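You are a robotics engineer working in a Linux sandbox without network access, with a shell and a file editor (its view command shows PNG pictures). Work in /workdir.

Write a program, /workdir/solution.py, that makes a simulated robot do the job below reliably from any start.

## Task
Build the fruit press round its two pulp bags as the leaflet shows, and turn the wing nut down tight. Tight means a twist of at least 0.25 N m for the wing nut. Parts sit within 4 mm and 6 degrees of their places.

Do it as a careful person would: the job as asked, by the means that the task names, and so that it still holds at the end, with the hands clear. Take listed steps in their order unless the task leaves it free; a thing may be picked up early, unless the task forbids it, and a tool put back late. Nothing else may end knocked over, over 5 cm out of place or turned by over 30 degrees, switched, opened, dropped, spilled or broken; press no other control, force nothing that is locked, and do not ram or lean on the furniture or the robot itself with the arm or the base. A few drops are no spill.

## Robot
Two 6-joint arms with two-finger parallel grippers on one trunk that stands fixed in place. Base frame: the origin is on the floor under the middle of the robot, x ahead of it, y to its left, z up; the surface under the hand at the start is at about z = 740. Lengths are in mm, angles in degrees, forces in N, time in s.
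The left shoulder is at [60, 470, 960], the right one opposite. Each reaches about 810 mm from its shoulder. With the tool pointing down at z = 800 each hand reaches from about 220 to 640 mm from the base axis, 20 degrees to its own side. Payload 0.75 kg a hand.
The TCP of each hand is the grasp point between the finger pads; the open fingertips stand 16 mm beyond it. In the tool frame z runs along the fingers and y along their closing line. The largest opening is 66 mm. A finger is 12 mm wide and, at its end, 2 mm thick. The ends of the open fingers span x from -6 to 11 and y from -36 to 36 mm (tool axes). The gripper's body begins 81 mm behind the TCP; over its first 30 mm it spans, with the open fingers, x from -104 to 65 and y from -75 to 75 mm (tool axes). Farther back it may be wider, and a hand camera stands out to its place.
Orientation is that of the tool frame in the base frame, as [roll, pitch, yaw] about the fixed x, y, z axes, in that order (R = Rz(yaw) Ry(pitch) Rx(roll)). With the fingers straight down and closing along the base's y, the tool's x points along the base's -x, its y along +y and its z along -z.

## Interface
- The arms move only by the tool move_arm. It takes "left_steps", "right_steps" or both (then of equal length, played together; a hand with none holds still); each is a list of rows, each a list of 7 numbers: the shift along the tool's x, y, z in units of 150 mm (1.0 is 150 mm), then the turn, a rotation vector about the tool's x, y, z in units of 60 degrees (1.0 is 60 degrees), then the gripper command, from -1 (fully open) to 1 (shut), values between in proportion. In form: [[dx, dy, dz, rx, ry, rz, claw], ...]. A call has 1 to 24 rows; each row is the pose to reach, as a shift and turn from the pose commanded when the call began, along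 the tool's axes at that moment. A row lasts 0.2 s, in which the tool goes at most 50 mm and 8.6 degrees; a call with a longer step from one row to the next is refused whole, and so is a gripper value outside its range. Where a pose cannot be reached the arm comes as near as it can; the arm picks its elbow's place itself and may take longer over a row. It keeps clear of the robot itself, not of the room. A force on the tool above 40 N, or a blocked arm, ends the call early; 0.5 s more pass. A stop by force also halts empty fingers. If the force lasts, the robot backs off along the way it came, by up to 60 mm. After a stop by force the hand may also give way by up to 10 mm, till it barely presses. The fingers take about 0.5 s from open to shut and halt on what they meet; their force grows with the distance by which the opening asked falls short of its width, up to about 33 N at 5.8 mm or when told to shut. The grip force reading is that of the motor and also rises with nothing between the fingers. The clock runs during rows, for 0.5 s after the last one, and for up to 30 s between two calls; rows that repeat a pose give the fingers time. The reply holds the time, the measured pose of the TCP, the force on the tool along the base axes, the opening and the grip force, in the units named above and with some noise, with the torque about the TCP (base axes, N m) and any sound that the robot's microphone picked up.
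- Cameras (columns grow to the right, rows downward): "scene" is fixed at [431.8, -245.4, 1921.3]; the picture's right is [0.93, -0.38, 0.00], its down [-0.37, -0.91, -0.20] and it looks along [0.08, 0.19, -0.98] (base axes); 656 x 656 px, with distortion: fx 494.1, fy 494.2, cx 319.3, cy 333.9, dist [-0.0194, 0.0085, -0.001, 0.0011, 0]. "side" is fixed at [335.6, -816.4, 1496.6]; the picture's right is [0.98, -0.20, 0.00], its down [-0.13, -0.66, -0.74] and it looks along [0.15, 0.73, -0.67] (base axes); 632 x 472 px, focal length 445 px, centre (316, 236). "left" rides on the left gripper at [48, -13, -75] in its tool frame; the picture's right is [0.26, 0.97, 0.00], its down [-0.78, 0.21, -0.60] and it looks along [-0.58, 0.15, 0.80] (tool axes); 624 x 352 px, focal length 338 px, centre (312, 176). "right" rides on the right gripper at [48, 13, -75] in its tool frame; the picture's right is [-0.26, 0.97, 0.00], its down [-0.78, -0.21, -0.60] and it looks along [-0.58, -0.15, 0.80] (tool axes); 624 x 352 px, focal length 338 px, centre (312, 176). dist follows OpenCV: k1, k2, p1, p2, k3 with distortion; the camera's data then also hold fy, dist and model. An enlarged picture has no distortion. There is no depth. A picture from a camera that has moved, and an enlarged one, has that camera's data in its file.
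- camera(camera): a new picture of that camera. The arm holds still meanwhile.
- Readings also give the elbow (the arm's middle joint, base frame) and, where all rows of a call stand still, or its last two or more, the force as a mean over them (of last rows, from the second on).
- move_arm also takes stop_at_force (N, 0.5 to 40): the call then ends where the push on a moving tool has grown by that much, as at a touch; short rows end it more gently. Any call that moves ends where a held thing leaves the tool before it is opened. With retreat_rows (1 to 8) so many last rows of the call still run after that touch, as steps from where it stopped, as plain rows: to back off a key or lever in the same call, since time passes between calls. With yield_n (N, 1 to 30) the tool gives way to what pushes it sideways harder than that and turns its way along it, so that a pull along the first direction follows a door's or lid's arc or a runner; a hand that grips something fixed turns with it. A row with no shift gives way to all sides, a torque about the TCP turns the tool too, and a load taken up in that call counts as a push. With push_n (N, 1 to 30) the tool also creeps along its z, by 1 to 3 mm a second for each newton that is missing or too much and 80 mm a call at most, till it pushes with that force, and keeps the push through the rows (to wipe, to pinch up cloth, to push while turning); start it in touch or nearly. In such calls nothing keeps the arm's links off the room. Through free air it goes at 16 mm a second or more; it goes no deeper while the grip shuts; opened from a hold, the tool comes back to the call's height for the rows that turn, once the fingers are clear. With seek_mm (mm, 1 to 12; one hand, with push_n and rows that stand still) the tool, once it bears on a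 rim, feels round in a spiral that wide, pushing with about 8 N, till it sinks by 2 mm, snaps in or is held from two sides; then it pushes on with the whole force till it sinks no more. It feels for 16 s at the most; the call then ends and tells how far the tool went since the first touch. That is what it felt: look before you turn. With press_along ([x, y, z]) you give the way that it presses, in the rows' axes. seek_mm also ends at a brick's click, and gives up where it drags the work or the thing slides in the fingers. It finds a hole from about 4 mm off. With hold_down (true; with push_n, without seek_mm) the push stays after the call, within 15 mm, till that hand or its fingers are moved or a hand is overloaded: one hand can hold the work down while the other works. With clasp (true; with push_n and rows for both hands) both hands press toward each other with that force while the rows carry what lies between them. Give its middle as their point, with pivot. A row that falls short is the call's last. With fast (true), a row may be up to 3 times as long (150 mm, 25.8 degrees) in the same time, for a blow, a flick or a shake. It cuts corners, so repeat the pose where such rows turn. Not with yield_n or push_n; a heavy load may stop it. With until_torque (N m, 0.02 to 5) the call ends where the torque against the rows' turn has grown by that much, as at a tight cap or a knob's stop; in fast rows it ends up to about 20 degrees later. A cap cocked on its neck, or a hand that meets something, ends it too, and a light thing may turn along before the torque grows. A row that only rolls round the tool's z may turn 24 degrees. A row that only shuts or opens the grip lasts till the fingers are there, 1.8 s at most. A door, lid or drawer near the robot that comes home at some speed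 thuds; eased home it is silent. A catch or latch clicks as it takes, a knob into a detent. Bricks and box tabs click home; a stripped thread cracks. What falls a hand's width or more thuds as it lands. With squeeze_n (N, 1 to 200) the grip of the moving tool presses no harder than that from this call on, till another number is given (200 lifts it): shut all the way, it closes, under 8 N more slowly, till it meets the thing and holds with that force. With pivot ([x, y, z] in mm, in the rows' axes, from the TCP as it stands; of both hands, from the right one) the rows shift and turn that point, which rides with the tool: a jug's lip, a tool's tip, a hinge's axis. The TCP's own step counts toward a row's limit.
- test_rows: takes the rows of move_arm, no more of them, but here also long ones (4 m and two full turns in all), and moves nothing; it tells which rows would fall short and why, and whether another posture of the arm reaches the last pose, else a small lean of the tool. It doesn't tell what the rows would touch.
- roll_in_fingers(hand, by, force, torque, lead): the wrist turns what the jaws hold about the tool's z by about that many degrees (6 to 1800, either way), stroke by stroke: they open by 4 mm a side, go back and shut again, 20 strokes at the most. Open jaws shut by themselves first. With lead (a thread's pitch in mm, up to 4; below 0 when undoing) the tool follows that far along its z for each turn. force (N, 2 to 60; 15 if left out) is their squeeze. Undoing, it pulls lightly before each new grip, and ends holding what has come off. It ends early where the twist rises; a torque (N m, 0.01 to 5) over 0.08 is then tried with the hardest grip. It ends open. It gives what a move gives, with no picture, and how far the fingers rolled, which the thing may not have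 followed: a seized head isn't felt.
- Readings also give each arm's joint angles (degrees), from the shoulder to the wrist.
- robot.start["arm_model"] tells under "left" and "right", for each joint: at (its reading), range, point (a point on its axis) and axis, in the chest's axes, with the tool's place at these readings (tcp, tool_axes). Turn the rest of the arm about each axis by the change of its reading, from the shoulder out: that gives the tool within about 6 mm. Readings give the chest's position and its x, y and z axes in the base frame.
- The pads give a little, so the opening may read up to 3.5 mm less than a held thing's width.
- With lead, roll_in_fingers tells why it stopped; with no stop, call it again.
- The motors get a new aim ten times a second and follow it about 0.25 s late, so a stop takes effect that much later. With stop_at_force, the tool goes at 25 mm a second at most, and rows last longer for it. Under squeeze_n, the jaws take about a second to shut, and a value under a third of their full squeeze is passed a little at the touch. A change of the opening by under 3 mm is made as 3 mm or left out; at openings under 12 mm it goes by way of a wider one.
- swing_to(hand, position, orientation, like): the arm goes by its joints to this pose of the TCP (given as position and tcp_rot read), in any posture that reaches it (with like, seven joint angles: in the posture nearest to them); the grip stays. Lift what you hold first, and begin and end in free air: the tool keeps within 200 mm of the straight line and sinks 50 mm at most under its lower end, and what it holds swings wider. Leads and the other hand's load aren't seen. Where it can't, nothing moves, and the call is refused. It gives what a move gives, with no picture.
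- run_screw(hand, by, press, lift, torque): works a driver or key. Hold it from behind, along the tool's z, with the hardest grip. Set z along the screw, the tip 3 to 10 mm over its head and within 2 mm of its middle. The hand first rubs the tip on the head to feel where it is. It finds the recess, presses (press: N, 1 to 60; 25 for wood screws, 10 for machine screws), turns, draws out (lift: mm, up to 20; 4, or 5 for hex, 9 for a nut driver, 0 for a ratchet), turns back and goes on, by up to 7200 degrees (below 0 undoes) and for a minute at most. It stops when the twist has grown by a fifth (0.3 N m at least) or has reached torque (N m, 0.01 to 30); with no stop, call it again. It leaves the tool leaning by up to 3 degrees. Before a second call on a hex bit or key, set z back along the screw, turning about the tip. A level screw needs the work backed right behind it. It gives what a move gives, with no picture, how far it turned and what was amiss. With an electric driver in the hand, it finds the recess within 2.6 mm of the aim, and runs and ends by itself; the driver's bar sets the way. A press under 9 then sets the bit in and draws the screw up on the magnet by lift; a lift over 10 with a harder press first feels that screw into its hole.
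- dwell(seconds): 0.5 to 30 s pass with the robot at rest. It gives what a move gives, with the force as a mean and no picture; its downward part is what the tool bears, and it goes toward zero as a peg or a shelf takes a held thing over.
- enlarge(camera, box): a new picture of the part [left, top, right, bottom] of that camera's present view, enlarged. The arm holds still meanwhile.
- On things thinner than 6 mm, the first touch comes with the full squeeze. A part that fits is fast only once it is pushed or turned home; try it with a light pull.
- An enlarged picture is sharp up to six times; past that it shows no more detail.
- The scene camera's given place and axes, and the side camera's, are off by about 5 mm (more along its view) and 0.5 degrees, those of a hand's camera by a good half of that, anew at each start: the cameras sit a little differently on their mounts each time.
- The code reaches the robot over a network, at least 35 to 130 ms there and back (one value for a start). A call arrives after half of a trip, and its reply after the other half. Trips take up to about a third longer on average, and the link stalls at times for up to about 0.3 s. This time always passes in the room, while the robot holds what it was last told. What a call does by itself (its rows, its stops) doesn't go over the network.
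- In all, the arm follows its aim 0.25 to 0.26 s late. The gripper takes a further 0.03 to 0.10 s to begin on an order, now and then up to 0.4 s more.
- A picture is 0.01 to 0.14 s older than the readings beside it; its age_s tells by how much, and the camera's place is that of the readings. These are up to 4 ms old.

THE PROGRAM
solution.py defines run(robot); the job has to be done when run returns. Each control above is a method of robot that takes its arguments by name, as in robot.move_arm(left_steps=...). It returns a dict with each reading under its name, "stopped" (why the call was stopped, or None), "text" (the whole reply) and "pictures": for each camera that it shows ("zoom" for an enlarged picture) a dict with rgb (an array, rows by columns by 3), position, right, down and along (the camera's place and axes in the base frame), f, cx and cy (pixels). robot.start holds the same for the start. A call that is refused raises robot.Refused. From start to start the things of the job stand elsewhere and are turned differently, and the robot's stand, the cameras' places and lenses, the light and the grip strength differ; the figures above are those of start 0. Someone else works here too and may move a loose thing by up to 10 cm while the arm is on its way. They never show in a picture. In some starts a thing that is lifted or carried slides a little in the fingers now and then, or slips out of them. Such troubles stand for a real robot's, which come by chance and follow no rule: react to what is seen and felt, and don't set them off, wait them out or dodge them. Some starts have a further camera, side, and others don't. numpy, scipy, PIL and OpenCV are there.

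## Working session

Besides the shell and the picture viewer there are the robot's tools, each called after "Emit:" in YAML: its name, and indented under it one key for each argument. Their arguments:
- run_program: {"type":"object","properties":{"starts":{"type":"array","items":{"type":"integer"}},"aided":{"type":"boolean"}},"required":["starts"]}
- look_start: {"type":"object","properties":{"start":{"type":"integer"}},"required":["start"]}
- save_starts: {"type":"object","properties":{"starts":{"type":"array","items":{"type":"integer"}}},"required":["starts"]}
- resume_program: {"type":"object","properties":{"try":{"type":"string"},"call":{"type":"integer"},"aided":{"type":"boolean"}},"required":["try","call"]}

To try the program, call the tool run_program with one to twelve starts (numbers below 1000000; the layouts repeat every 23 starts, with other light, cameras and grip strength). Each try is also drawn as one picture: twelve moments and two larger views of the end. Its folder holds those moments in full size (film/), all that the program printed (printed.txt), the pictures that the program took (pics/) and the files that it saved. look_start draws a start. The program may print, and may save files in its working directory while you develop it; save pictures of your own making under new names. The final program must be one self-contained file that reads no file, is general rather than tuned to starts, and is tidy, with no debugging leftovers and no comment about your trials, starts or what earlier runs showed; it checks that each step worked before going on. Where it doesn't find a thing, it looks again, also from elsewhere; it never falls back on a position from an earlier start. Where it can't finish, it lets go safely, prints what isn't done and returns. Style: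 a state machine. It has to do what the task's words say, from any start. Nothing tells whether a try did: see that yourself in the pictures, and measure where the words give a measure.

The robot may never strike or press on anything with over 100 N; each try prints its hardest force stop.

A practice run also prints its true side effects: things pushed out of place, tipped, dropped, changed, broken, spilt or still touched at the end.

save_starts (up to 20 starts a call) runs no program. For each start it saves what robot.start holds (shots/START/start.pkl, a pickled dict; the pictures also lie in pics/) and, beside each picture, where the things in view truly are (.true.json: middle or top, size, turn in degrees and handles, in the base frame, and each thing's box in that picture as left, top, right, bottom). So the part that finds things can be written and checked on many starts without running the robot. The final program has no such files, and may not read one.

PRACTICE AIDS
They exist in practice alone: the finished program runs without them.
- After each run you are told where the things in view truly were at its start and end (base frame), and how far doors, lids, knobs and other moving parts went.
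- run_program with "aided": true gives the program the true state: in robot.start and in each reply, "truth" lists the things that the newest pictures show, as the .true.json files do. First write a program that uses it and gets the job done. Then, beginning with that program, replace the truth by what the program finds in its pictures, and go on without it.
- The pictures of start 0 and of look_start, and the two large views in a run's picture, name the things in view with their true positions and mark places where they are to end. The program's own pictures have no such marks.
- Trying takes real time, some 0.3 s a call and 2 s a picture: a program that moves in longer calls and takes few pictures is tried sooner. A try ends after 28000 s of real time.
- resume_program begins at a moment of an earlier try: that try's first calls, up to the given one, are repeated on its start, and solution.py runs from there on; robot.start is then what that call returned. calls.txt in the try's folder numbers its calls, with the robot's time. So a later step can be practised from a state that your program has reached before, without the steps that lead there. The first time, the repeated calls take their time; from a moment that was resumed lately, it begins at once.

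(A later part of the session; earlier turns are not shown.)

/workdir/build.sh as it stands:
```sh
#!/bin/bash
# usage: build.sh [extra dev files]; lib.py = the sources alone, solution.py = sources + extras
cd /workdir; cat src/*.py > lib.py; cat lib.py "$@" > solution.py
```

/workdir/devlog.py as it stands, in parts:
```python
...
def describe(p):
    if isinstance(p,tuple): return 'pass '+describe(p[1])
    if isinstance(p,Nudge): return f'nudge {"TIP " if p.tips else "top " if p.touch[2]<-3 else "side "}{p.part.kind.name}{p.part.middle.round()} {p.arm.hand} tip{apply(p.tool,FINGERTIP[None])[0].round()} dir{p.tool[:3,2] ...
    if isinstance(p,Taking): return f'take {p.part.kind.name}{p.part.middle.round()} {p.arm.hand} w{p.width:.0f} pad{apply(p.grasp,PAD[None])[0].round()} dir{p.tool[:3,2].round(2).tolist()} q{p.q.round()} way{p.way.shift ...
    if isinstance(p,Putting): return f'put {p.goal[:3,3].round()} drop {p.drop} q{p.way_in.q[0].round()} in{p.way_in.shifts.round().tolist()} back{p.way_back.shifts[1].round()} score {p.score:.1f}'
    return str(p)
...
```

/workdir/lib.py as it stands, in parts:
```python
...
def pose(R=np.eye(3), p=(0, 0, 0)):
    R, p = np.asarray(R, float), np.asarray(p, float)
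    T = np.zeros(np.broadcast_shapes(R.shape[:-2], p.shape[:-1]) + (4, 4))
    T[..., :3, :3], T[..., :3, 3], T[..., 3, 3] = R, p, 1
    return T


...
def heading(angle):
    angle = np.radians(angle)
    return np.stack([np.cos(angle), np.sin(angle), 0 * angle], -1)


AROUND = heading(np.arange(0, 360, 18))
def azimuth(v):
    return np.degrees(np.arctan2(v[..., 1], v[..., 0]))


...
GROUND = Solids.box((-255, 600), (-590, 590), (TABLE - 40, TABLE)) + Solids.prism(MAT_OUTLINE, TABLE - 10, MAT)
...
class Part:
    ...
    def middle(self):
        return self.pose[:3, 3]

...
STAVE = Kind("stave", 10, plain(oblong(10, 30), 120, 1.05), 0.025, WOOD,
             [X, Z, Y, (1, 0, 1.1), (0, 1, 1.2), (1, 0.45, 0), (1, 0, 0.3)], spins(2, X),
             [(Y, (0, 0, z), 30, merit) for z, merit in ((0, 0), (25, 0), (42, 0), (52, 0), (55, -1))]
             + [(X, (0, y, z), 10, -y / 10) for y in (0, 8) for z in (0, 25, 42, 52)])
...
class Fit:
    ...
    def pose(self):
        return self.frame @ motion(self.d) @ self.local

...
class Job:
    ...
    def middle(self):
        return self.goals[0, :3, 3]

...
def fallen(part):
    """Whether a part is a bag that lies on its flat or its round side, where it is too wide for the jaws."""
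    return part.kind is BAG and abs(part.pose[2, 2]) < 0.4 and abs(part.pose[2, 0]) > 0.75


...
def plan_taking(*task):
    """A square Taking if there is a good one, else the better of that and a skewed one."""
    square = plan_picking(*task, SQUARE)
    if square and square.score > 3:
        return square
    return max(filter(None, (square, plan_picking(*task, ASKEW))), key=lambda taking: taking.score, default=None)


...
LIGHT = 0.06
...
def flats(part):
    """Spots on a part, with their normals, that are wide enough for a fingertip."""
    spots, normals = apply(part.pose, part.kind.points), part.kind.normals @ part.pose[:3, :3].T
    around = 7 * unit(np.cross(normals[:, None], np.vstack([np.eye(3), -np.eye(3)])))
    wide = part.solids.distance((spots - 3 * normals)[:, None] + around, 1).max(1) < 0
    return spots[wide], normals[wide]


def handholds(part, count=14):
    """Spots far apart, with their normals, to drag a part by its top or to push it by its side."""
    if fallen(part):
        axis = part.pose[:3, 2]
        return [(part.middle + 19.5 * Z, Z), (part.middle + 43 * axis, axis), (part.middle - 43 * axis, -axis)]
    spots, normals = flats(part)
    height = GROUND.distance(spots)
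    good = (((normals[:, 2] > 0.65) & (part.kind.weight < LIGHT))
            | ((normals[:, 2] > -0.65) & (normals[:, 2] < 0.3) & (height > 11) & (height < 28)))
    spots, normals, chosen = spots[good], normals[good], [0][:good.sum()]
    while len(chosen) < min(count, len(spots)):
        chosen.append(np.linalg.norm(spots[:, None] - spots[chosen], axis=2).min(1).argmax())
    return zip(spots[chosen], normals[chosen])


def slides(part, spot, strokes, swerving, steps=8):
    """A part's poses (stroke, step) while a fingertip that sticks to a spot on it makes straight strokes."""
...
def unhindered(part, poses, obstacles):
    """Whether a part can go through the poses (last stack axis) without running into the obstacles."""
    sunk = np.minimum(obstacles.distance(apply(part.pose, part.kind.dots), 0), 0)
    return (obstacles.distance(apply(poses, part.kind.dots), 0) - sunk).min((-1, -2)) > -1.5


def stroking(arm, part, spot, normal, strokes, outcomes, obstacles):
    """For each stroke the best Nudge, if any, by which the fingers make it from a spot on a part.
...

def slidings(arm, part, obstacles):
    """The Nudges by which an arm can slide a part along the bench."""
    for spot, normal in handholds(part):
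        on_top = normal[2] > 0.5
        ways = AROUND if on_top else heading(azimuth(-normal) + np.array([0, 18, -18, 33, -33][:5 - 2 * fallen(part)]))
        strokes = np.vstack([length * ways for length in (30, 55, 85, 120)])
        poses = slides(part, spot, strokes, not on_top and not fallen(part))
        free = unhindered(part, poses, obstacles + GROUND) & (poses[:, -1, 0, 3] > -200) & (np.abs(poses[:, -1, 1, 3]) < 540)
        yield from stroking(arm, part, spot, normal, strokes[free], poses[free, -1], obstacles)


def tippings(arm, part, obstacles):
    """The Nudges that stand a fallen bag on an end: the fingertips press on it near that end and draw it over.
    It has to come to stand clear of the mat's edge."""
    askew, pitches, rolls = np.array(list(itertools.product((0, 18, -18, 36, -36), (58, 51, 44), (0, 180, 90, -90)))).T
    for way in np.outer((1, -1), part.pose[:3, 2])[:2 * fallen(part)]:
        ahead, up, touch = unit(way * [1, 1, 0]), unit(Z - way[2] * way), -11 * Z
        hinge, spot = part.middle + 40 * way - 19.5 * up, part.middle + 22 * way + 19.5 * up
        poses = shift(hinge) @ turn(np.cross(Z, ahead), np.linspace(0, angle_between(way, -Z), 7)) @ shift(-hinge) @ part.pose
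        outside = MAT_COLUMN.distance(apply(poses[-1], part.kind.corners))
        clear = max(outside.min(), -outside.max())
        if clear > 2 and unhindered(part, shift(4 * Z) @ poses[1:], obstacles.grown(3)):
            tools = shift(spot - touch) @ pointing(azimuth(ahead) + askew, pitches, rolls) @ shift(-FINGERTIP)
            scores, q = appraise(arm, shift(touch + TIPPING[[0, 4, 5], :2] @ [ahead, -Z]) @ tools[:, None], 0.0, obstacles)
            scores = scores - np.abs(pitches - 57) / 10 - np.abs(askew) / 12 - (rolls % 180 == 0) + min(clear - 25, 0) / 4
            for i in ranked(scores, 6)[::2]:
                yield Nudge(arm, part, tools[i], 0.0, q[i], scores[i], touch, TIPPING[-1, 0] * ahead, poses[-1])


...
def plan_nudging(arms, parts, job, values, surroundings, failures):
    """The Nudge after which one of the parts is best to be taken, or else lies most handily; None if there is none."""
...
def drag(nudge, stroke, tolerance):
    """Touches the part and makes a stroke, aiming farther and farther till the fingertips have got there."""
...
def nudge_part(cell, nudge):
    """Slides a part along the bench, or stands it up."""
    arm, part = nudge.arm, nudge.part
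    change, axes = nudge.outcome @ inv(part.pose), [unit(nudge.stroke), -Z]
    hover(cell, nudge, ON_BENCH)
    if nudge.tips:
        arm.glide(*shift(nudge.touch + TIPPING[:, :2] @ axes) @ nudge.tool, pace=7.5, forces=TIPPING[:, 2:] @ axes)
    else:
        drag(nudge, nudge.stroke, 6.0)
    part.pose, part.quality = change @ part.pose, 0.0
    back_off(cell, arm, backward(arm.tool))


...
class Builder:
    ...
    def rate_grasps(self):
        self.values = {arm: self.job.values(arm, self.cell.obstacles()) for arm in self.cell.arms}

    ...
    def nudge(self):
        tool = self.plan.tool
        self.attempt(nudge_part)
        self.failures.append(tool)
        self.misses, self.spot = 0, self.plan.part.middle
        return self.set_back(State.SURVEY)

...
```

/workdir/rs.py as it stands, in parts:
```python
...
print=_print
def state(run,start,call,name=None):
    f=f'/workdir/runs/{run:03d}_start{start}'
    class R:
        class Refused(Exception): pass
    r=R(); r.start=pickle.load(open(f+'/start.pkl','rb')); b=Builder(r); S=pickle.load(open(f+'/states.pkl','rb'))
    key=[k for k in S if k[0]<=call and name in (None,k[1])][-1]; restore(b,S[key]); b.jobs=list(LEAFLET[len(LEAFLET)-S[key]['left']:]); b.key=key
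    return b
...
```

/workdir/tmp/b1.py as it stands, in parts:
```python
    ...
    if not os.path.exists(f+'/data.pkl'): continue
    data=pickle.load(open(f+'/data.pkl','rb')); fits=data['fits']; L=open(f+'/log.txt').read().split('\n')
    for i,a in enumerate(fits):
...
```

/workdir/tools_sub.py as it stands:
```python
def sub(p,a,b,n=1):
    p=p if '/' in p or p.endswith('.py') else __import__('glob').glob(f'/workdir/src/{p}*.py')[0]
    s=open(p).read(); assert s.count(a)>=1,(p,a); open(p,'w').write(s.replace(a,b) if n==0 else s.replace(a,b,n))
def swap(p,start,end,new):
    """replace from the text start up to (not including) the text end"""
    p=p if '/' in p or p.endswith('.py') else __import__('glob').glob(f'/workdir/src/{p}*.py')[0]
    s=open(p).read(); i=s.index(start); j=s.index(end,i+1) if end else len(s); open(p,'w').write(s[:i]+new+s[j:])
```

View /workdir/tmp/a.png

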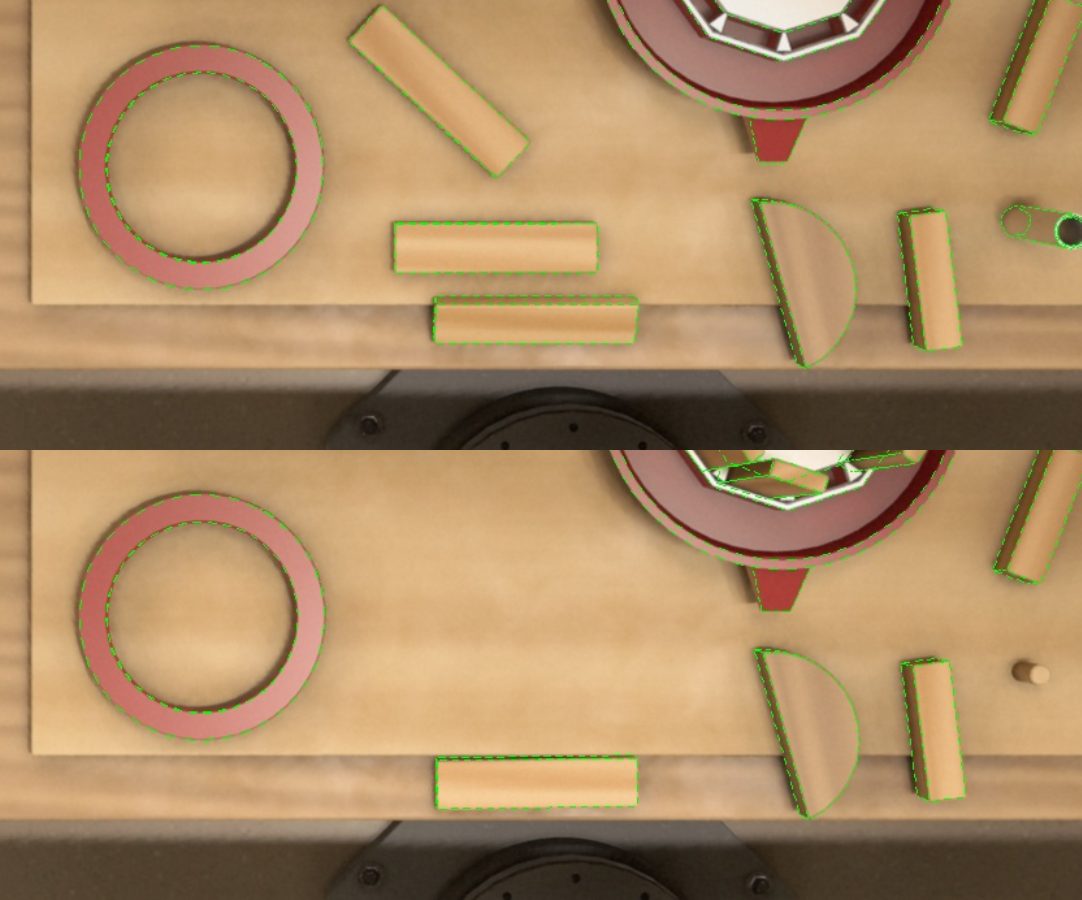

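View /workdir/tmp/b.png

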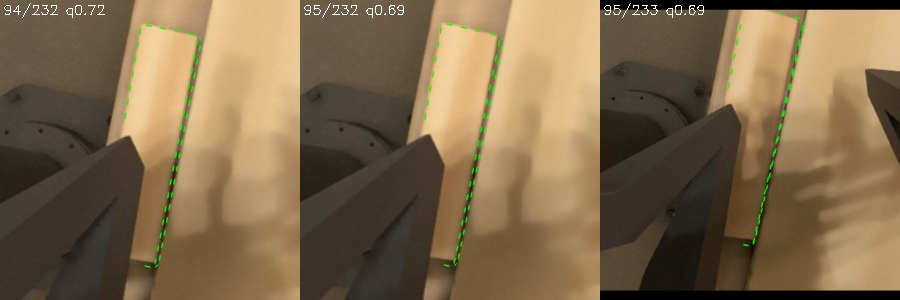

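```bash
cd /workdir && W=220 ./st 24 32 400 1000 | head -30; W=220 ./st 24 55 1196 2000 | head -20; ls runs/024_start32 | grep "survey.*jpg" | tr '\n' ' '; python - <<'EOF'
import cv2,numpy as np,glob
fs=sorted(glob.glob('runs/024_start32/survey*.jpg'),key=lambda f:int(f.split('survey')[1][:-4]))
o=[]
for f in fs[:6]:
    a=cv2.imread(f); h,w=a.shape[:2]; o.append(a[:int(h*.5),int(w*.48):int(w*.78)])
while len(o)%3: o.append(o[0]*0)
cv2.imwrite('tmp/a.png',np.vstack([np.hstack(o[i:i+3]) for i in range(0,len(o),3)]))
EOF
```

```text
543s c419 NUDGE top bag[151 -135 763] right tip[151 -135 802] dir[0.57,0.48,-0.67] stroke[71 -97 0] to[222 -232 763] score -7.8
570s c432 SURVEY bag 
605s c457 NUDGE side bag[152 -135 762] right tip[123 -190 762] dir[0.27,0.52,-0.81] stroke[5 30 0] to[157 -105 762] score 2.3
626s c469 SURVEY bag 
656s c493 NUDGE top bag[167 -106 758] right tip[167 -106 797] dir[0.66,0.33,-0.67] stroke[50 -69 0] to[216 -175 758] score -1.3
674s c502 PRINT NUDGE: a pose is out of the right arm's reach
677s c504 SURVEY bag 
708s c528 NUDGE top bag[165 -100 759] right tip[165 -100 797] dir[0.7,0.25,-0.67] stroke[50 -69 0] to[215 -169 759] score -8.1
726s c538 PRINT NUDGE: a pose is out of the right arm's reach
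729s c540 SURVEY bag 
759s c564 NUDGE top bag[166 -95 759] right tip[166 -95 797] dir[0.5,0.71,-0.5] stroke[-0 -30 0] to[166 -125 759] score 1.8
783s c579 SURVEY bag 
816s c603 NUDGE top bag[166 -94 759] right tip[166 -94 797] dir[0.7,0.25,-0.67] stroke[32 -44 0] to[198 -139 759] score -14.3
838s c616 SURVEY bag 
872s c642 NUDGE top bag[161 -83 760] right tip[161 -83 798] dir[0.68,0.29,-0.67] stroke[32 -44 0] to[193 -128 760] score -19.1
896s c657 SURVEY bag 
1433s c1196 NUDGE top bag[151 -136 763] right tip[151 -136 802] dir[0.57,0.47,-0.67] stroke[71 -97 0] to[222 -233 763] score -0.9
1459s c1210 SURVEY bag 
1491s c1234 NUDGE top bag[151 -135 762] right tip[151 -135 801] dir[0.56,0.49,-0.67] stroke[71 -97 0] to[222 -232 762] score -7.7
1512s c1244 PRINT NUDGE: a pose is out of the right arm's reach
1514s c1246 SURVEY bag 
1546s c1270 NUDGE side bag[153 -134 761] right tip[125 -189 758] dir[0.26,0.52,-0.81] stroke[5 30 0] to[158 -104 761] score 2.0
1564s c1281 SURVEY bag 
1595s c1305 NUDGE top bag[166 -106 758] right tip[166 -106 797] dir[0.66,0.35,-0.67] stroke[50 -69 0] to[216 -175 758] score -1.3
1620s c1319 SURVEY bag 
1652s c1343 NUDGE top bag[164 -102 758] right tip[164 -102 797] dir[0.68,0.29,-0.67] stroke[50 -69 0] to[214 -171 758] score -8.2
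1677s c1357 SURVEY bag 
1707s c1381 NUDGE top bag[166 -99 757] right tip[166 -99 796] dir[0.59,0.45,-0.67] stroke[37 -114 0] to[203 -213 757] score -15.8
1732s c1393 SURVEY bag 
1763s c1417 NUDGE top bag[164 -101 760] right tip[164 -101 798] dir[0.49,0.71,-0.5] stroke[9 -29 0] to[173 -129 760] score 2.1
1787s c1431 SURVEY bag 
1819s c1455 NUDGE top bag[166 -99 758] right tip[166 -99 796] dir[0.59,0.46,-0.67] stroke[37 -114 0] to[203 -213 758] score -22.7
1845s c1468 SURVEY bag 
1879s c1493 NUDGE top bag[167 -99 758] right tip[167 -99 796] dir[0.6,0.44,-0.67] stroke[37 -114 0] to[204 -213 758] score -29.8
1906s c1508 SURVEY bag 
1938s c1532 NUDGE top bag[167 -99 758] right tip[167 -99 796] dir[0.6,0.44,-0.67] stroke[37 -114 0] to[204 -213 758] score -36.8
survey138.jpg survey153.jpg survey168.jpg survey183.jpg survey198.jpg survey213.jpg survey228.jpg survey24.jpg 
```

View /workdir/tmp/a.png

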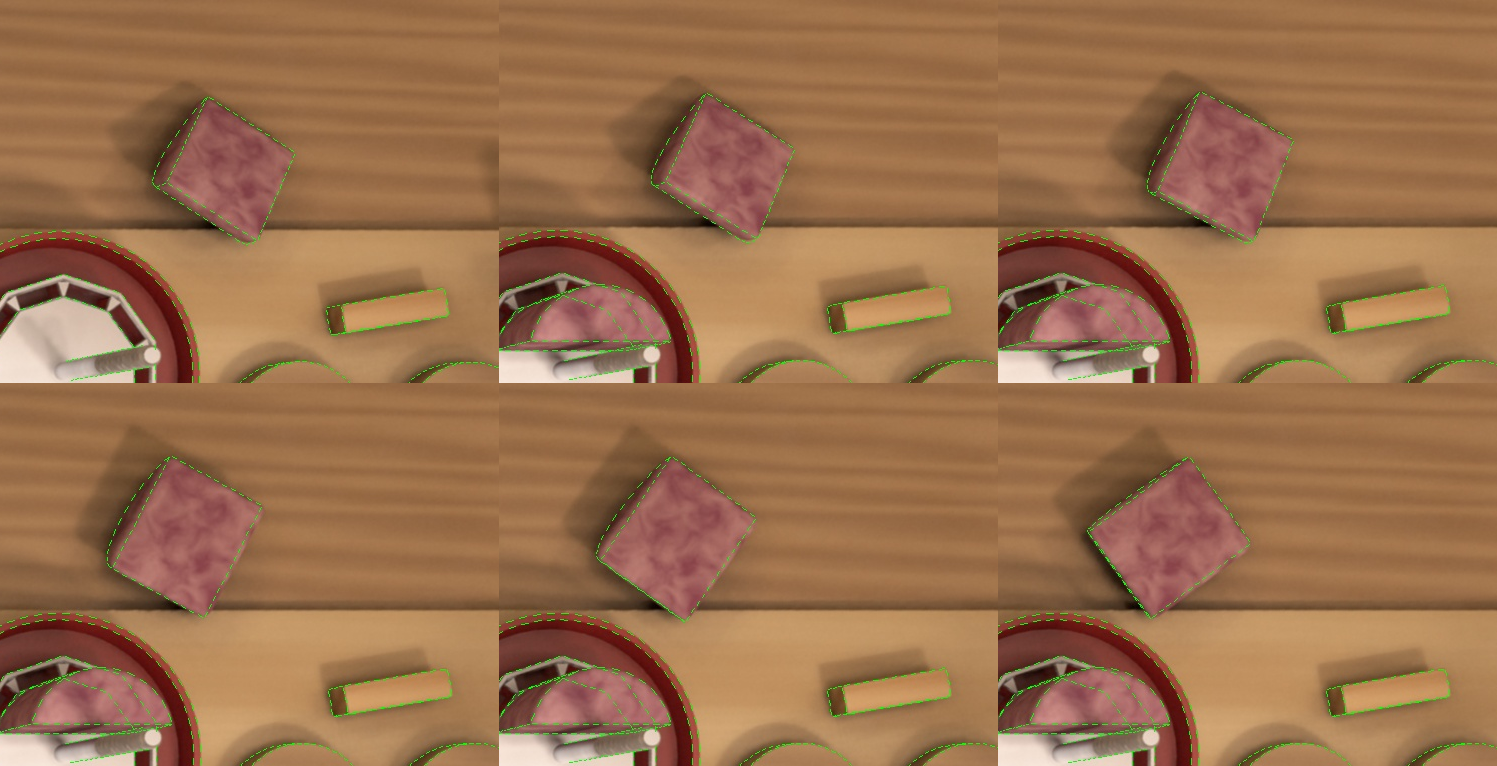

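```bash
cd /workdir && grep -H "NUDGE bag" runs/0{1[5-9],2[0-4]}*/log.txt | grep -v "024_start\(32\|55\)" | sed 's/runs\///; s/\/log.txt//; s/u[0-9]* //; s/NUDGE bag nudge//; s/  */ /g; s/\. / /g' | cut -c1-170 | tail -40; timeout 550 ./py tmp/t1.py 1 4 7 9 10 16 19
```

```text
022_start10:219s c161 bag[ 26 -512 760.] right tip[ -22 -501 759.] dir[0.86, -0.11, -0.5] stroke[29 -7 -0.] to[ 55 -519 760.] score 3.9
022_start10:271s c200 bag[ 27 -513 758.] right tip[ -24 -524 764.] dir[0.86, -0.11, -0.5] stroke[85 5 0.] to[ 109 -501 758.] score 2.5
022_start10:323s c239 TIP bag[ 116 -515 764.] right tip[ 95 -519 792.] dir[0.4, 0.07, -0.91] stroke[-87 -15 -18.] to[ 58 -525 782.] score 2.3
022_start19:68s c56 TIP bag[ 169 -341 768.] right tip[ 153 -353 799.] dir[0.43, 0.31, -0.85] stroke[-72 -51 -18.] to[ 119 -377 791.] score -17.3
022_start19:128s c90 TIP bag[ 172 -337 770.] right tip[ 156 -347 802.] dir[0.44, 0.29, -0.85] stroke[-74 -48 -18.] to[ 120 -371 795.] score -24.5
022_start19:176s c124 bag[ 173 -333 763.] right tip[ 138 -371 765.] dir[0.75, 0.43, -0.5] stroke[30 -0 -0.] to[ 195 -327 763.] score 4.0
022_start19:226s c160 TIP bag[ 193 -322 762.] right tip[ 178 -337 791.] dir[0.39, 0.36, -0.85] stroke[-64 -60 -18.] to[ 150 -363 782.] score -17.4
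022_start19:274s c194 bag[ 193 -322 763.] right tip[ 139 -337 762.] dir[0.47, 0.57, -0.67] stroke[ 7 29 0.] to[ 201 -306 763.] score 4.0
022_start19:323s c228 TIP bag[ 206 -311 762.] right tip[ 188 -323 790.] dir[0.44, 0.29, -0.85] stroke[-73 -49 -18.] to[ 157 -343 781.] score 4.3
022_start30:69s c56 TIP bag[ 173 -350 762.] right tip[ 152 -356 791.] dir[0.39, 0.11, -0.91] stroke[-85 -24 -18.] to[ 116 -366 781.] score -18.6
022_start30:140s c90 bag[ 173 -350 763.] right tip[ 121 -349 761.] dir[0.49, 0.56, -0.67] stroke[29 -9 -0.] to[ 202 -356 763.] score 4.0
022_start30:186s c125 TIP bag[ 204 -347 763.] right tip[ 183 -352 791.] dir[0.4, 0.09, -0.91] stroke[-86 -19 -18.] to[ 147 -360 781.] score 3.3
022_start30:232s c159 TIP bag[ 204 -348 765.] right tip[ 182 -353 793.] dir[0.4, 0.09, -0.91] stroke[-86 -19 -18.] to[ 147 -361 783.] score -3.6
022_start30:278s c191 bag[ 204 -348 764.] right tip[ 158 -372 764.] dir[0.76, 0.41, -0.5] stroke[ 28 -10 -0.] to[ 227 -351 764.] score 3.9
022_start30:329s c228 TIP bag[ 227 -343 762.] right tip[ 208 -350 793.] dir[0.5, 0.19, -0.85] stroke[-82 -31 -18.] to[ 170 -364 785.] score 3.8
022_start32:69s c56 TIP bag[ 151 -136 763.] right tip[ 140 -154 792.] dir[0.35, 0.54, -0.77] stroke[-47 -74 -18.] to[ 119 -186 783.] score -18.5
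022_start32:142s c91 TIP bag[ 168 -134 759.] right tip[ 151 -148 788.] dir[0.41, 0.34, -0.85] stroke[-68 -56 -18.] to[ 124 -172 778.] score -25.5
022_start32:195s c124 TIP bag[ 177 -143 760.] right tip[ 156 -152 788.] dir[0.49, 0.21, -0.85] stroke[-81 -35 -18.] to[ 123 -166 778.] score -26.2
022_start32:242s c157 bag[ 178 -145 759.] right tip[ 123 -143 768.] dir[0.53, 0.25, -0.81] stroke[28 10 0.] to[ 205 -141 759.] score 2.7
022_start32:295s c192 bag[ 202 -143 761.] right tip[ 153 -167 760.] dir[0.53, 0.25, -0.81] stroke[ 25 -16 -0.] to[ 220 -149 761.] score 2.4
022_start39:69s c56 TIP bag[ 166 -272 760.] right tip[ 150 -288 787.] dir[0.37, 0.38, -0.85] stroke[-62 -63 -18.] to[ 125 -313 777.] score -17.3
022_start39:142s c92 bag[ 173 -277 761.] right tip[ 142 -320 762.] dir[0.48, 0.34, -0.81] stroke[46 31 0.] to[ 209 -242 761.] score 2.2
022_start39:197s c127 bag[ 202 -243 759.] right tip[ 184 -289 751.] dir[0.59, 0.45, -0.67] stroke[-3 30 0.] to[ 204 -215 759.] score 2.1
022_start39:254s c162 bag[ 214 -218 759.] right tip[ 208 -271 763.] dir[0.58, 0.46, -0.67] stroke[-3 30 0.] to[ 214 -188 759.] score 2.1
022_start4:72s c56 TIP bag[ 175 -317 762.] right tip[ 153 -321 791.] dir[0.4, 0.06, -0.91] stroke[-87 -14 -18.] to[ 117 -326 781.] score -19.5
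022_start4:147s c92 bag[ 174 -315 762.] right tip[ 121 -298 759.] dir[0.46, 0.58, -0.67] stroke[30 5 0.] to[ 200 -317 762.] score 4.0
022_start4:200s c128 TIP bag[ 199 -316 762.] right tip[ 177 -314 790.] dir[0.4, -0.04, -0.91] stroke[-88 8 -18.] to[ 141 -310 781.] score -18.4
022_start4:255s c163 bag[ 200 -316 764.] right tip[ 149 -323 767.] dir[0.74, 0.45, -0.5] stroke[ 23 -19 -0.] to[ 221 -325 764.] score 4.0
022_start4:312s c203 TIP bag[ 222 -317 761.] right tip[ 201 -318 790.] dir[0.53, 0.04, -0.85] stroke[-88 -7 -18.] to[ 164 -321 780.] score 2.1
022_start9:70s c56 TIP bag[ 152 -135 762.] right tip[ 141 -152 792.] dir[0.29, 0.45, -0.85] stroke[-48 -74 -18.] to[ 120 -185 783.] score -18.6
022_start9:142s c94 TIP bag[ 177 -135 759.] right tip[ 165 -153 788.] dir[0.37, 0.53, -0.77] stroke[-51 -72 -18.] to[ 144 -182 778.] score -20.0
022_start9:194s c128 TIP bag[ 178 -135 759.] right tip[ 165 -152 787.] dir[0.38, 0.52, -0.77] stroke[-51 -71 -18.] to[ 144 -182 777.] score -27.0
022_start9:247s c162 bag[ 179 -135 759.] right tip[ 132 -163 768.] dir[0.41, 0.43, -0.81] stroke[ 2 30 0.] to[ 185 -116 759.] score 3.2
022_start9:301s c197 bag[ 189 -121 760.] right tip[ 136 -135 768.] dir[0.52, 0.27, -0.81] stroke[10 28 0.] to[ 201 -104 760.] score 2.0
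024_start47:1626s c1155 top bag[ -30 -477 759.] right tip[ -30 -477 797.] dir[0.3, -0.28, -0.91] stroke[ -0 -55 0.] to[ -30 -532 759.] score 3.4
024_start47:1682s c1197 TIP bag[ -27 -535 761.] right tip[ -45 -521 790.] dir[0.41, -0.34, -0.85] stroke[-65 53 -0.] to[ -73 -498 779.] score 2.6
024_start56:988s c791 top bag[ 32 -494 759.] right tip[ 32 -494 797.] dir[0.1, -0.4, -0.91] stroke[-32 -44 0.] to[ -0 -538 759.] score 3.5
024_start56:1040s c830 TIP bag[ 1 -534 758.] right tip[ 3 -511 788.] dir[-0.05, -0.53, -0.85] stroke[ 8 84 -0.] to[ 7 -476 777.] score 3.6
024_start60:1060s c804 top bag[ 160 -308 761.] right tip[ 160 -308 800.] dir[0.59, 0.02, -0.81] stroke[ 71 -97 0.] to[ 231 -405 761.] score 0.7
024_start60:1124s c845 TIP bag[ 233 -401 760.] right tip[ 216 -417 789.] dir[0.47, 0.42, -0.78] stroke[-63 -56 -0.] to[ 189 -440 778.] score 3.0
1 bag[ -30 -477 762] ax[ 0.7 -0.7 0.1] up-1.0
  top r tip[ -30 -477 801] dir[ 0.3 -0.3 -0.9] x-0.4 q[ 11 32 100 -34 39 79] stroke[ -0 -55  0] to [ -30 -532 762] ax[ 0.7 -0.7 0.1] sc 3.5
  TIP r tip[ -47 -516 791] dir[ 0.4 -0.4 -0.8] x0.0 q[ 10 30 110 -55 33  9] stroke[-61 58 -0] to [ -71 -492 779] ax[ 0 -0 1] sc 1.1 -> take 5 2s
4 bag[ 174 -315 763] ax[-1 -0.2 -0.1] up1.0
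  side r tip[ 113 -325 760] dir[ 0.4 0.1 -0.9] x-0.4 q[12 47 76 5 31 8] stroke[54 -9 -0] to [ 229 -324 763] ax[-1 -0.2 -0.1] sc 2.9
  TIP r tip[ 206 -327 792] dir[ 0.5 0.2 -0.8] x0.0 q[  6  55  58 -156 -43  64] stroke[-83 -13 -0] to [ 171 -333 781] ax[-0 -0 -1] sc 3.0 -> take 2 7s
7 bag[ 174 -351 762] ax[-1 -0.3 -0.1] up1.0
  top r tip[ 174 -351 801] dir[ 0.7 -0.3 -0.7] x0.7 q[ 16 51 76 -65 30 -83] stroke[55 0 0] to [ 229 -351 762] ax[-1 -0.3 -0.1] sc 2.1
  TIP r tip[ 206 -357 791] dir[ 0.5 0.1 -0.8] x0.0 q[ 4 58 53 14 39 76] stroke[-81 -23 -0] to [ 173 -367 780] ax[-0 -0 -1] sc 3.6 -> take 2 7s
9 bag[ 152 -135 762] ax[ 0.5 0.8 -0 ] up-0.9
  top r tip[ 152 -135 801] dir[ 0.5 0.2 -0.8] x-0.6 q[ 29 59 52 -11 34 13] stroke[ 50 -69  0] to [ 202 -204 762] ax[ 0.5 0.8 -0 ] sc 0.3
  TIP r tip[ 190 -222 793] dir[ 0.5 0.2 -0.8] x0.0 q[19 61 47 -1 41 87] stroke[-45 -71  0] to [ 170 -254 783] ax[0 0 1] sc -5.0 -> take 8 4s
10 bag[ 31 -494 761] ax[ 0.1 1 -0.1] up-1.0
  top r tip[ 31 -494 800] dir[ 0.2 -0.3 -0.9] x-0.4 q[ 3 34 96 -32 42 83] stroke[-32 -44  0] to [ -1 -538 761] ax[ 0.1 1 -0.1] sc 3.5
  TIP r tip[  1 -515 790] dir[-0 -0.5 -0.8] x0.0 q[ 6 41 88 -36 63 29] stroke[ 6 84 -0] to [  3 -481 778] ax[ 0 0 -1] sc 4.7 -> take 13 3s
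16 bag[ 165 -271 761] ax[0.7 0.7 0.1] up-1.0
  top r tip[ 165 -271 800] dir[ 0.6 0.6 -0.5] x-0.9 q[  4  54  76 100  37 -120] stroke[55 0 0] to [ 220 -271 761] ax[0.7 0.7 0.1] sc 1.5
  TIP r tip[ 204 -288 790] dir[ 0.4 0.4 -0.8] x0.0 q[  5  63  47 -140 -41  30] stroke[-59 -60 -0] to [ 180 -312 778] ax[0 0 1] sc 0.1 -> take 4 6s
19 bag[ 168 -341 769] ax[-0.8 -0.6 0.1] up1.0
  side r tip[ 118 -378 773] dir[ 0.7 0.5 -0.5] x-0.9 q[ -6  47  95 118  38 -138] stroke[69 50 0] to [ 237 -291 769] ax[-0.8 -0.6 0.1] sc 2.4
  TIP r tip[ 220 -304 801] dir[ 0.5 0.4 -0.8] x0.0 q[  4  60  50  37  40 -138] stroke[-68 -49  0] to [ 188 -327 792] ax[-0 -0 -1] sc 3.2 -> take 4 7s
```

```bash
cd /workdir && ./lg 24 32 419 432 | cut -c1-170 | grep -v "cal \|survey"; ./lg 24 56 791 804 | cut -c1-170| grep -v "cal \|survey"; ./lg 24 60 804 820 | cut -c1-170| grep -v "cal \|survey"
```

```text
543s c419 swing r [0 -60 122 0 112 0] 1 err [-1.9 -1.1 0.5 0.3 -0.4 -2.2]
543s c419 cam 137 none
543s c419 cam 138 none
543s c419 CHOOSE bag 
543s c419 NUDGE bag nudge top bag[151 -135 763] right tip[151 -135 802] dir[0.57,0.48,-0.67] stroke[71 -97 0] to[222 -232 763] score -7.8
543s c419 jaws r 36 -> 36.0 force 0.0
553s c420 swing r [23 39 84 48 17 -61] 1 err [-0 0.2 -0.4 0.3 0.2 -0.4]
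554s c421 glide r 1mm miss [0.8 0.4 -0.4] F [10 3 -5] open 36.0
554s c422 fit53 close_in bag q0.79 views [139] d [-0.4 0.7 -0.2 -0.8 -0.4 -0.6] at [150.6 -134.7 763.2]
555s c423 glide r 35mm miss [2.2 -0.1 1.7] F [-7 -3 3] open 36.0
555s c424 fit54 close_in bag q0.74 views [139,140] d [0.2 2.3 0.1 -2.7 0 -2.9] at [151.1 -133.1 763.4]
557s c425 glide r 5mm miss [0.1 1.1 0.6] F [-7 -4 1] open 36.0
558s c426 glide r 33mm miss [-0.1 -0.3 1.7] F [-11 -4 1] open 36.0
560s c427 glide r 17mm miss [2.8 3.9 5 ] F [-3 -1 15] open 36.0
565s c428 glide r 121mm miss [-9.6 -4.2 -27 ] F [-14 -3 3] open 36.0
566s c429 glide r 12mm miss [-9.5 -2.3 -27.7] F [-14 -4 4] open 36.0
567s c430 glide r 15mm miss [-6.3 -2 -13.7] F [-8 -3 2] open 36.0
568s c431 glide r 19mm miss [0.1 0.6 -0.2] F [13 3 -6] open 36.0
570s c432 glide r 51mm miss [-0.3 -0.7 0.3] F [14 3 -5] open 36.0
570s c432 SURVEY bag 
988s c791 cam 289 q0.86 n39 [-0.1 -0.1 -0.3] [-0.01,-0.07,-0.07]
988s c791 fit129 inspect bag q0.78 views [288,289] d [2.2 -0.1 0.6 0.8 -0.2 0.8] at [33.4 -0.1 861.6]
988s c791 MISFIT bag [0.54,0.13] [2.2 -0.1 0.6 0.8 -0.2 0.8]
988s c791 CHOOSE bag 
988s c791 NUDGE bag nudge top bag[32 -494 759] right tip[32 -494 797] dir[0.1,-0.4,-0.91] stroke[-32 -44 0] to[-0 -538 759] score 3.5
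991s c792 jaws r 36 -> 36.0 force 0.0
994s c793 swing r [10 31 88 -27 63 99] 1 err [-0.4 0.2 0.1 0.1 -0.1 -0.3]
995s c794 glide r 1mm miss [-1 -2.1 -1.4] F [4 1 -3] open 36.0
995s c795 fit130 close_in bag q0.85 views [290] d [0 -1.2 0.6 0.8 -0.4 0.8] at [32 -495 759.5]
997s c796 glide r 37mm miss [-2.8 -1.5 -5 ] F [2 -0 2] open 36.0
997s c797 fit131 close_in bag q0.91 views [290,291] d [0 -1.3 0.8 1.7 -0.5 1 ] at [32 -495.1 759.7]
998s c798 glide r 8mm miss [-0.2 0.3 1.2] F [1 1 -4] open 36.0
1000s c799 glide r 38mm miss [1 -0.9 -1.5] F [-5 0 2] open 36.0
1001s c800 glide r 3mm miss [-1.4 -0.2 -1.2] F [10 0 -4] open 36.0
1002s c801 glide r 14mm miss [-3.1 -0 3.8] F [-10 2 28] open 36.9
1005s c802 glide r 41mm miss [4.4 15.2 0.7] F [9 4 5] open 36.6
1006s c803 glide r 12mm miss [3.5 14.3 0.8] F [8 3 5] open 36.6
1007s c804 glide r 0mm miss [-0.1 0 -0.1] F [-3 -1 8] open 36.6
1060s c804 cam 305 q0.84 n191 [-0.2 0 -0.2] [0.02,0.08,0.04]
1060s c804 fit124 inspect bag q0.78 views [303,304,305] d [-2.2 -1.5 0.8 1.4 -0.3 0.3] at [29 -1.5 861.8]
1060s c804 MISFIT bag [0.67,0.23] [-2.2 -1.5 0.8 1.4 -0.3 0.3]
1060s c804 CHOOSE bag 
1060s c804 NUDGE bag nudge top bag[160 -308 761] right tip[160 -308 800] dir[0.59,0.02,-0.81] stroke[71 -97 0] to[231 -405 761] score 0.7
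1064s c805 jaws r 36 -> 35.9 force 0.1
1066s c806 swing r [27 41 70 -25 36 -137] 1 err [-0.3 0.5 -0.9 0.4 0.7 0 ]
1067s c807 glide r 3mm miss [1.4 0.2 1.2] F [10 5 -2] open 35.9
1067s c808 fit125 close_in bag q0.81 views [306] d [0.5 0.2 3.3 2.5 1.1 0.1] at [160.7 -308 764.7]
1069s c809 glide r 33mm miss [1.5 1.2 1 ] F [-9 -4 2] open 35.9
1069s c810 fit126 close_in bag q0.81 views [306,307] d [0.7 0.1 3.1 2.8 1.3 0.2] at [160.9 -308.1 764.5]
1070s c811 glide r 35mm miss [3.6 -0.1 2.3] F [-8 -3 3] open 35.9
1071s c812 glide r 4mm miss [0.8 0.2 -0.4] F [13 6 -4] open 35.9
1073s c813 glide r 17mm miss [-1.9 1.7 2.3] F [-14 -5 19] open 36.3
1078s c814 glide r 80mm miss [-9.7 46.1 0.5] F [-12 3 14] open 37.0
1079s c815 glide r 16mm miss [-8 45.6 0.6] F [-11 3 14] open 36.7
1080s c816 glide r 25mm miss [-4.8 30 0.9] F [13 7 6] open 36.5
1081s c817 glide r 11mm miss [-4.6 29.2 0.9] F [15 8 5] open 36.3
1082s c818 glide r 0mm miss [-0.2 0.2 -0.1] F [-4 -2 8] open 35.9
1084s c819 glide r 20mm miss [1.1 2 1.2] F [2 2 -5] open 35.9
1086s c820 glide r 70mm miss [-0.9 2.6 -0.2] F [16 4 -2] open 35.9
1086s c820 SURVEY bag 
```

```bash
cd /workdir && cat > tmp/ed.py <<'EOF'
from tools_sub import *
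swap('52','    if fallen(part):\n        axis','    spots, normals = flats(part)\n    height','''    if fallen(part):
        flat, across, axis = -part.pose[:3, 0], part.pose[:3, 1], part.pose[:3, 2]
        tops = [19.5 * flat + aside * across for aside in (0, 19, -19)] if flat[2] > 0 else [19.5 * Z]
        return [*((part.middle + top, Z) for top in tops), (part.middle + 43 * axis, axis), (part.middle - 43 * axis, -axis)]
''')
swap('52','def slidings','def tippings','''def slidings(arm, part, obstacles):
    """The Nudges by which an arm can slide a part along the bench, and not off it.
    A bag on its round side would roll unless it is dragged by the side that trails."""
    for spot, normal in handholds(part):
        on_top = normal[2] > 0.5
        ways = AROUND if on_top else heading(azimuth(-normal) + np.array([0, 18, -18, 33, -33][:5 - 2 * fallen(part)]))
        if on_top and fallen(part) and part.pose[2, 0] < 0:
            ways = ways[np.abs((spot - part.middle + 23 * ways) @ part.pose[:3, 1]) < 11]
        strokes = np.vstack([length * ways for length in (13, 30, 55, 85, 120)[int(part.kind.weight > LIGHT):]])
        poses = slides(part, spot, strokes, not on_top and not fallen(part))
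        x, y = poses[:, -1, :2, 3].T
        free = unhindered(part, poses, obstacles + GROUND) & (x > np.clip(part.middle[0] - 14, -244, -200)) & (np.abs(y) < 540)
        yield from stroking(arm, part, spot, normal, strokes[free], poses[free, -1], obstacles)


''')
sub('52','''        drag(nudge, nudge.stroke, 6.0)''','x') if False else None
sub('70','drag(nudge, nudge.stroke, 6.0)','drag(nudge, nudge.stroke, min(np.linalg.norm(nudge.stroke) / 5, 6))')
EOF
PYTHONPATH=. python tmp/ed.py && ./build.sh && timeout 300 ./py tmp/t1.py 1 9 10 16 && cat > tmp/g1.py <<'EOF'
from rs import *
for call in (625,667,770):
    b=state(24,73,call,'CHOOSE'); b.rate_grasps(); c=b.cell
    parts=[p for p in c.loose if p.kind is STAVE]; print([ (p.middle.round(), p.pose[2,:3].round(2)) for p in parts])
    for i in range(3):
        t=time.process_time(); task=c.arms,parts,b.job,b.values,c.obstacles,[]
        tk=plan_taking(*task); n=plan_nudging(*task); print('  ',describe(tk)[:200],'\n  ',describe(n),round(time.process_time()-t))
        if not n: break
        n.part.pose=n.outcome
EOF
timeout 250 ./py tmp/g1.py
```

```text
1 bag[ -30 -477 762] ax[ 0.7 -0.7 0.1] up-1.0
  top r tip[ -20 -464 804] dir[ 0.3 -0.3 -0.9] x-0.4 q[ 12 33 97 -33 42 79] stroke[ -0 -55  0] to [ -30 -532 762] ax[ 0.7 -0.7 0.1] sc 3.5
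  TIP r tip[ -47 -516 791] dir[ 0.4 -0.4 -0.8] x0.0 q[ 10 30 110 -55 33  9] stroke[-61 58 -0] to [ -71 -492 779] ax[ 0 -0 1] sc 1.1 -> take 5 3s
9 bag[ 152 -135 762] ax[ 0.5 0.8 -0 ] up-0.9
  top r tip[ 144 -129 807] dir[ 0.6 0.5 -0.7] x-0.7 q[ 26 53 68 39 16 -50] stroke[ 69 -50  0] to [ 221 -185 762] ax[ 0.5 0.8 -0 ] sc -0.1
  TIP r tip[ 209 -203 793] dir[ 0.6 0.2 -0.8] x0.0 q[20 63 45 -1 33 88] stroke[-45 -71  0] to [ 189 -235 783] ax[0 0 1] sc -1.7 -> take 8 2s
10 bag[ 31 -494 761] ax[ 0.1 1 -0.1] up-1.0
  top r tip[ 51 -494 799] dir[ 0.2 -0.3 -0.9] x-0.4 q[ 3 37 90 -30 45 81] stroke[-32 -44  0] to [ -1 -538 761] ax[ 0.1 1 -0.1] sc 3.5
  TIP r tip[  1 -515 790] dir[-0 -0.5 -0.8] x0.0 q[ 6 41 88 -36 63 29] stroke[ 6 84 -0] to [  3 -481 778] ax[ 0 0 -1] sc 4.7 -> take 13 3s
16 bag[ 165 -271 761] ax[0.7 0.7 0.1] up-1.0
  top r tip[ 151 -259 800] dir[ 0.5 0.5 -0.7] x-0.7 q[ 7 51 75 71 32 -91] stroke[ 69 -50  0] to [ 234 -321 761] ax[0.7 0.7 0.1] sc 0.7
  TIP r tip[ 218 -338 790] dir[ 0.6 0.3 -0.8] x0.0 q[  4  59  54  31  35 -131] stroke[-59 -60 -0] to [ 194 -362 778] ax[0 0 1] sc 1.8 -> take 6 4s
[(array([-231.,  131.,  748.]), array([ 1. , -0.1, -0. ]))]
   take stave[-231.  131.  748.] right w30 pad[  3.   0. -24.] dir[-0.03, 0.55, -0.83] q[  62.   54.   68. -140.  -33.  -76.] way[ 29. -21. 109.] then None score 0.9 skew 29 
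   nudge top stave[-231.  131.  748.] left tip[-225.  169.  762.] dir[-0.09, -0.18, -0.98] stroke[-4. 12.  0.] to[-235.  143.  748.] score 4.5 12
   take stave[-235.  143.  748.] right w30 pad[  3.   0. -24.] dir[-0.12, 0.67, -0.73] q[  61.   56.   68. -118.  -32.   83.] way[ 25. -35.  55.] then None score 0.1 skew 29 
   nudge top stave[-235.  143.  748.] left tip[-229.  182.  762.] dir[-0.09, -0.19, -0.98] stroke[ 0. 13.  0.] to[-235.  156.  748.] score 4.5 12
   take stave[-235.  156.  748.] right w30 pad[  3.   0. -24.] dir[-0.12, 0.67, -0.73] q[ 61.  58.  63.  59.  30. -92.] way[ 25. -35.  55.] then None score -0.3 skew 29 
   nudge top stave[-235.  156.  748.] left tip[-229.  195.  762.] dir[-0.09, -0.19, -0.98] stroke[ 0. 13.  0.] to[-235.  169.  748.] score 4.5 12
[(array([-233.,  132.,  749.]), array([ 1. , -0.1, -0.1]))]
   take stave[-233.  132.  749.] right w30 pad[  3.   0. -24.] dir[-0.11, 0.68, -0.72] q[  60.   54.   72. -112.  -31.   76.] way[ 18. -59.  33.] then None score 2.3 skew 29 
   nudge top stave[-233.  132.  749.] left tip[-234.  182.  764.] dir[-0.15, -0.14, -0.98] stroke[-11.   8.   0.] to[-244.  140.  749.] score 4.5 13
   take stave[-244.  140.  749.] left w30 pad[ -0.   0. -42.] dir[-0.19, -0.57, -0.8] q[  38.   29.  126.   69.   37. -148.] way[22. 54. 39.] then right score 5.4 skew 26 
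   nudge top stave[-244.  140.  749.] left tip[-245.  190.  764.] dir[-0.15, -0.14, -0.98] stroke[13.  0.  0.] to[-231.  140.  749.] score 4.5 13
   take stave[-231.  140.  749.] left w30 pad[  3.   0. -51.] dir[-0.02, 0.25, -0.97] q[ 58.  35. 101. -13.  58.  -4.] way[  1. -18.  68.] then right score 3.3 skew 26 
   nudge top stave[-231.  140.  749.] left tip[-232.  190.  764.] dir[-0.15, -0.14, -0.98] stroke[-11.   8.   0.] to[-241.  147.  749.] score 4.5 13
[(array([-234.,  132.,  746.]), array([ 1., -0., -0.]))]
   take stave[-234.  132.  746.] right w30 pad[ 3. -0.  1.] dir[-0.08, 0.76, -0.64] q[ 58.  51.  85. -81. -29.  40.] way[ 13. -41.  55.] then None score -2.4 skew 35 
   nudge top stave[-234.  132.  746.] left tip[-227.  171.  758.] dir[-0.1, -0.18, -0.98] stroke[ 0. 13.  0.] to[-234.  145.  746.] score 4.5 12
   take stave[-234.  145.  746.] right w30 pad[ 3. -0.  1.] dir[-0.09, 0.76, -0.64] q[ 59.  52.  81. -84. -28.  45.] way[ 13. -41.  55.] then None score -2.2 skew 35 
   nudge top stave[-234.  145.  746.] left tip[-227.  184.  758.] dir[-0.09, -0.19, -0.98] stroke[ 0. 13.  0.] to[-234.  158.  746.] score 4.5 12
   take stave[-234.  158.  746.] right w30 pad[ 3. -0.  1.] dir[-0.09, 0.76, -0.64] q[ 60.  54.  77. -88. -28.  50.] way[ 13. -41.  55.] then None score -2.3 skew 35 
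   nudge top stave[-234.  158.  746.] left tip[-227.  197.  758.] dir[-0.09, -0.19, -0.98] stroke[ 0. 13.  0.] to[-234.  171.  746.] score 4.5 12
```

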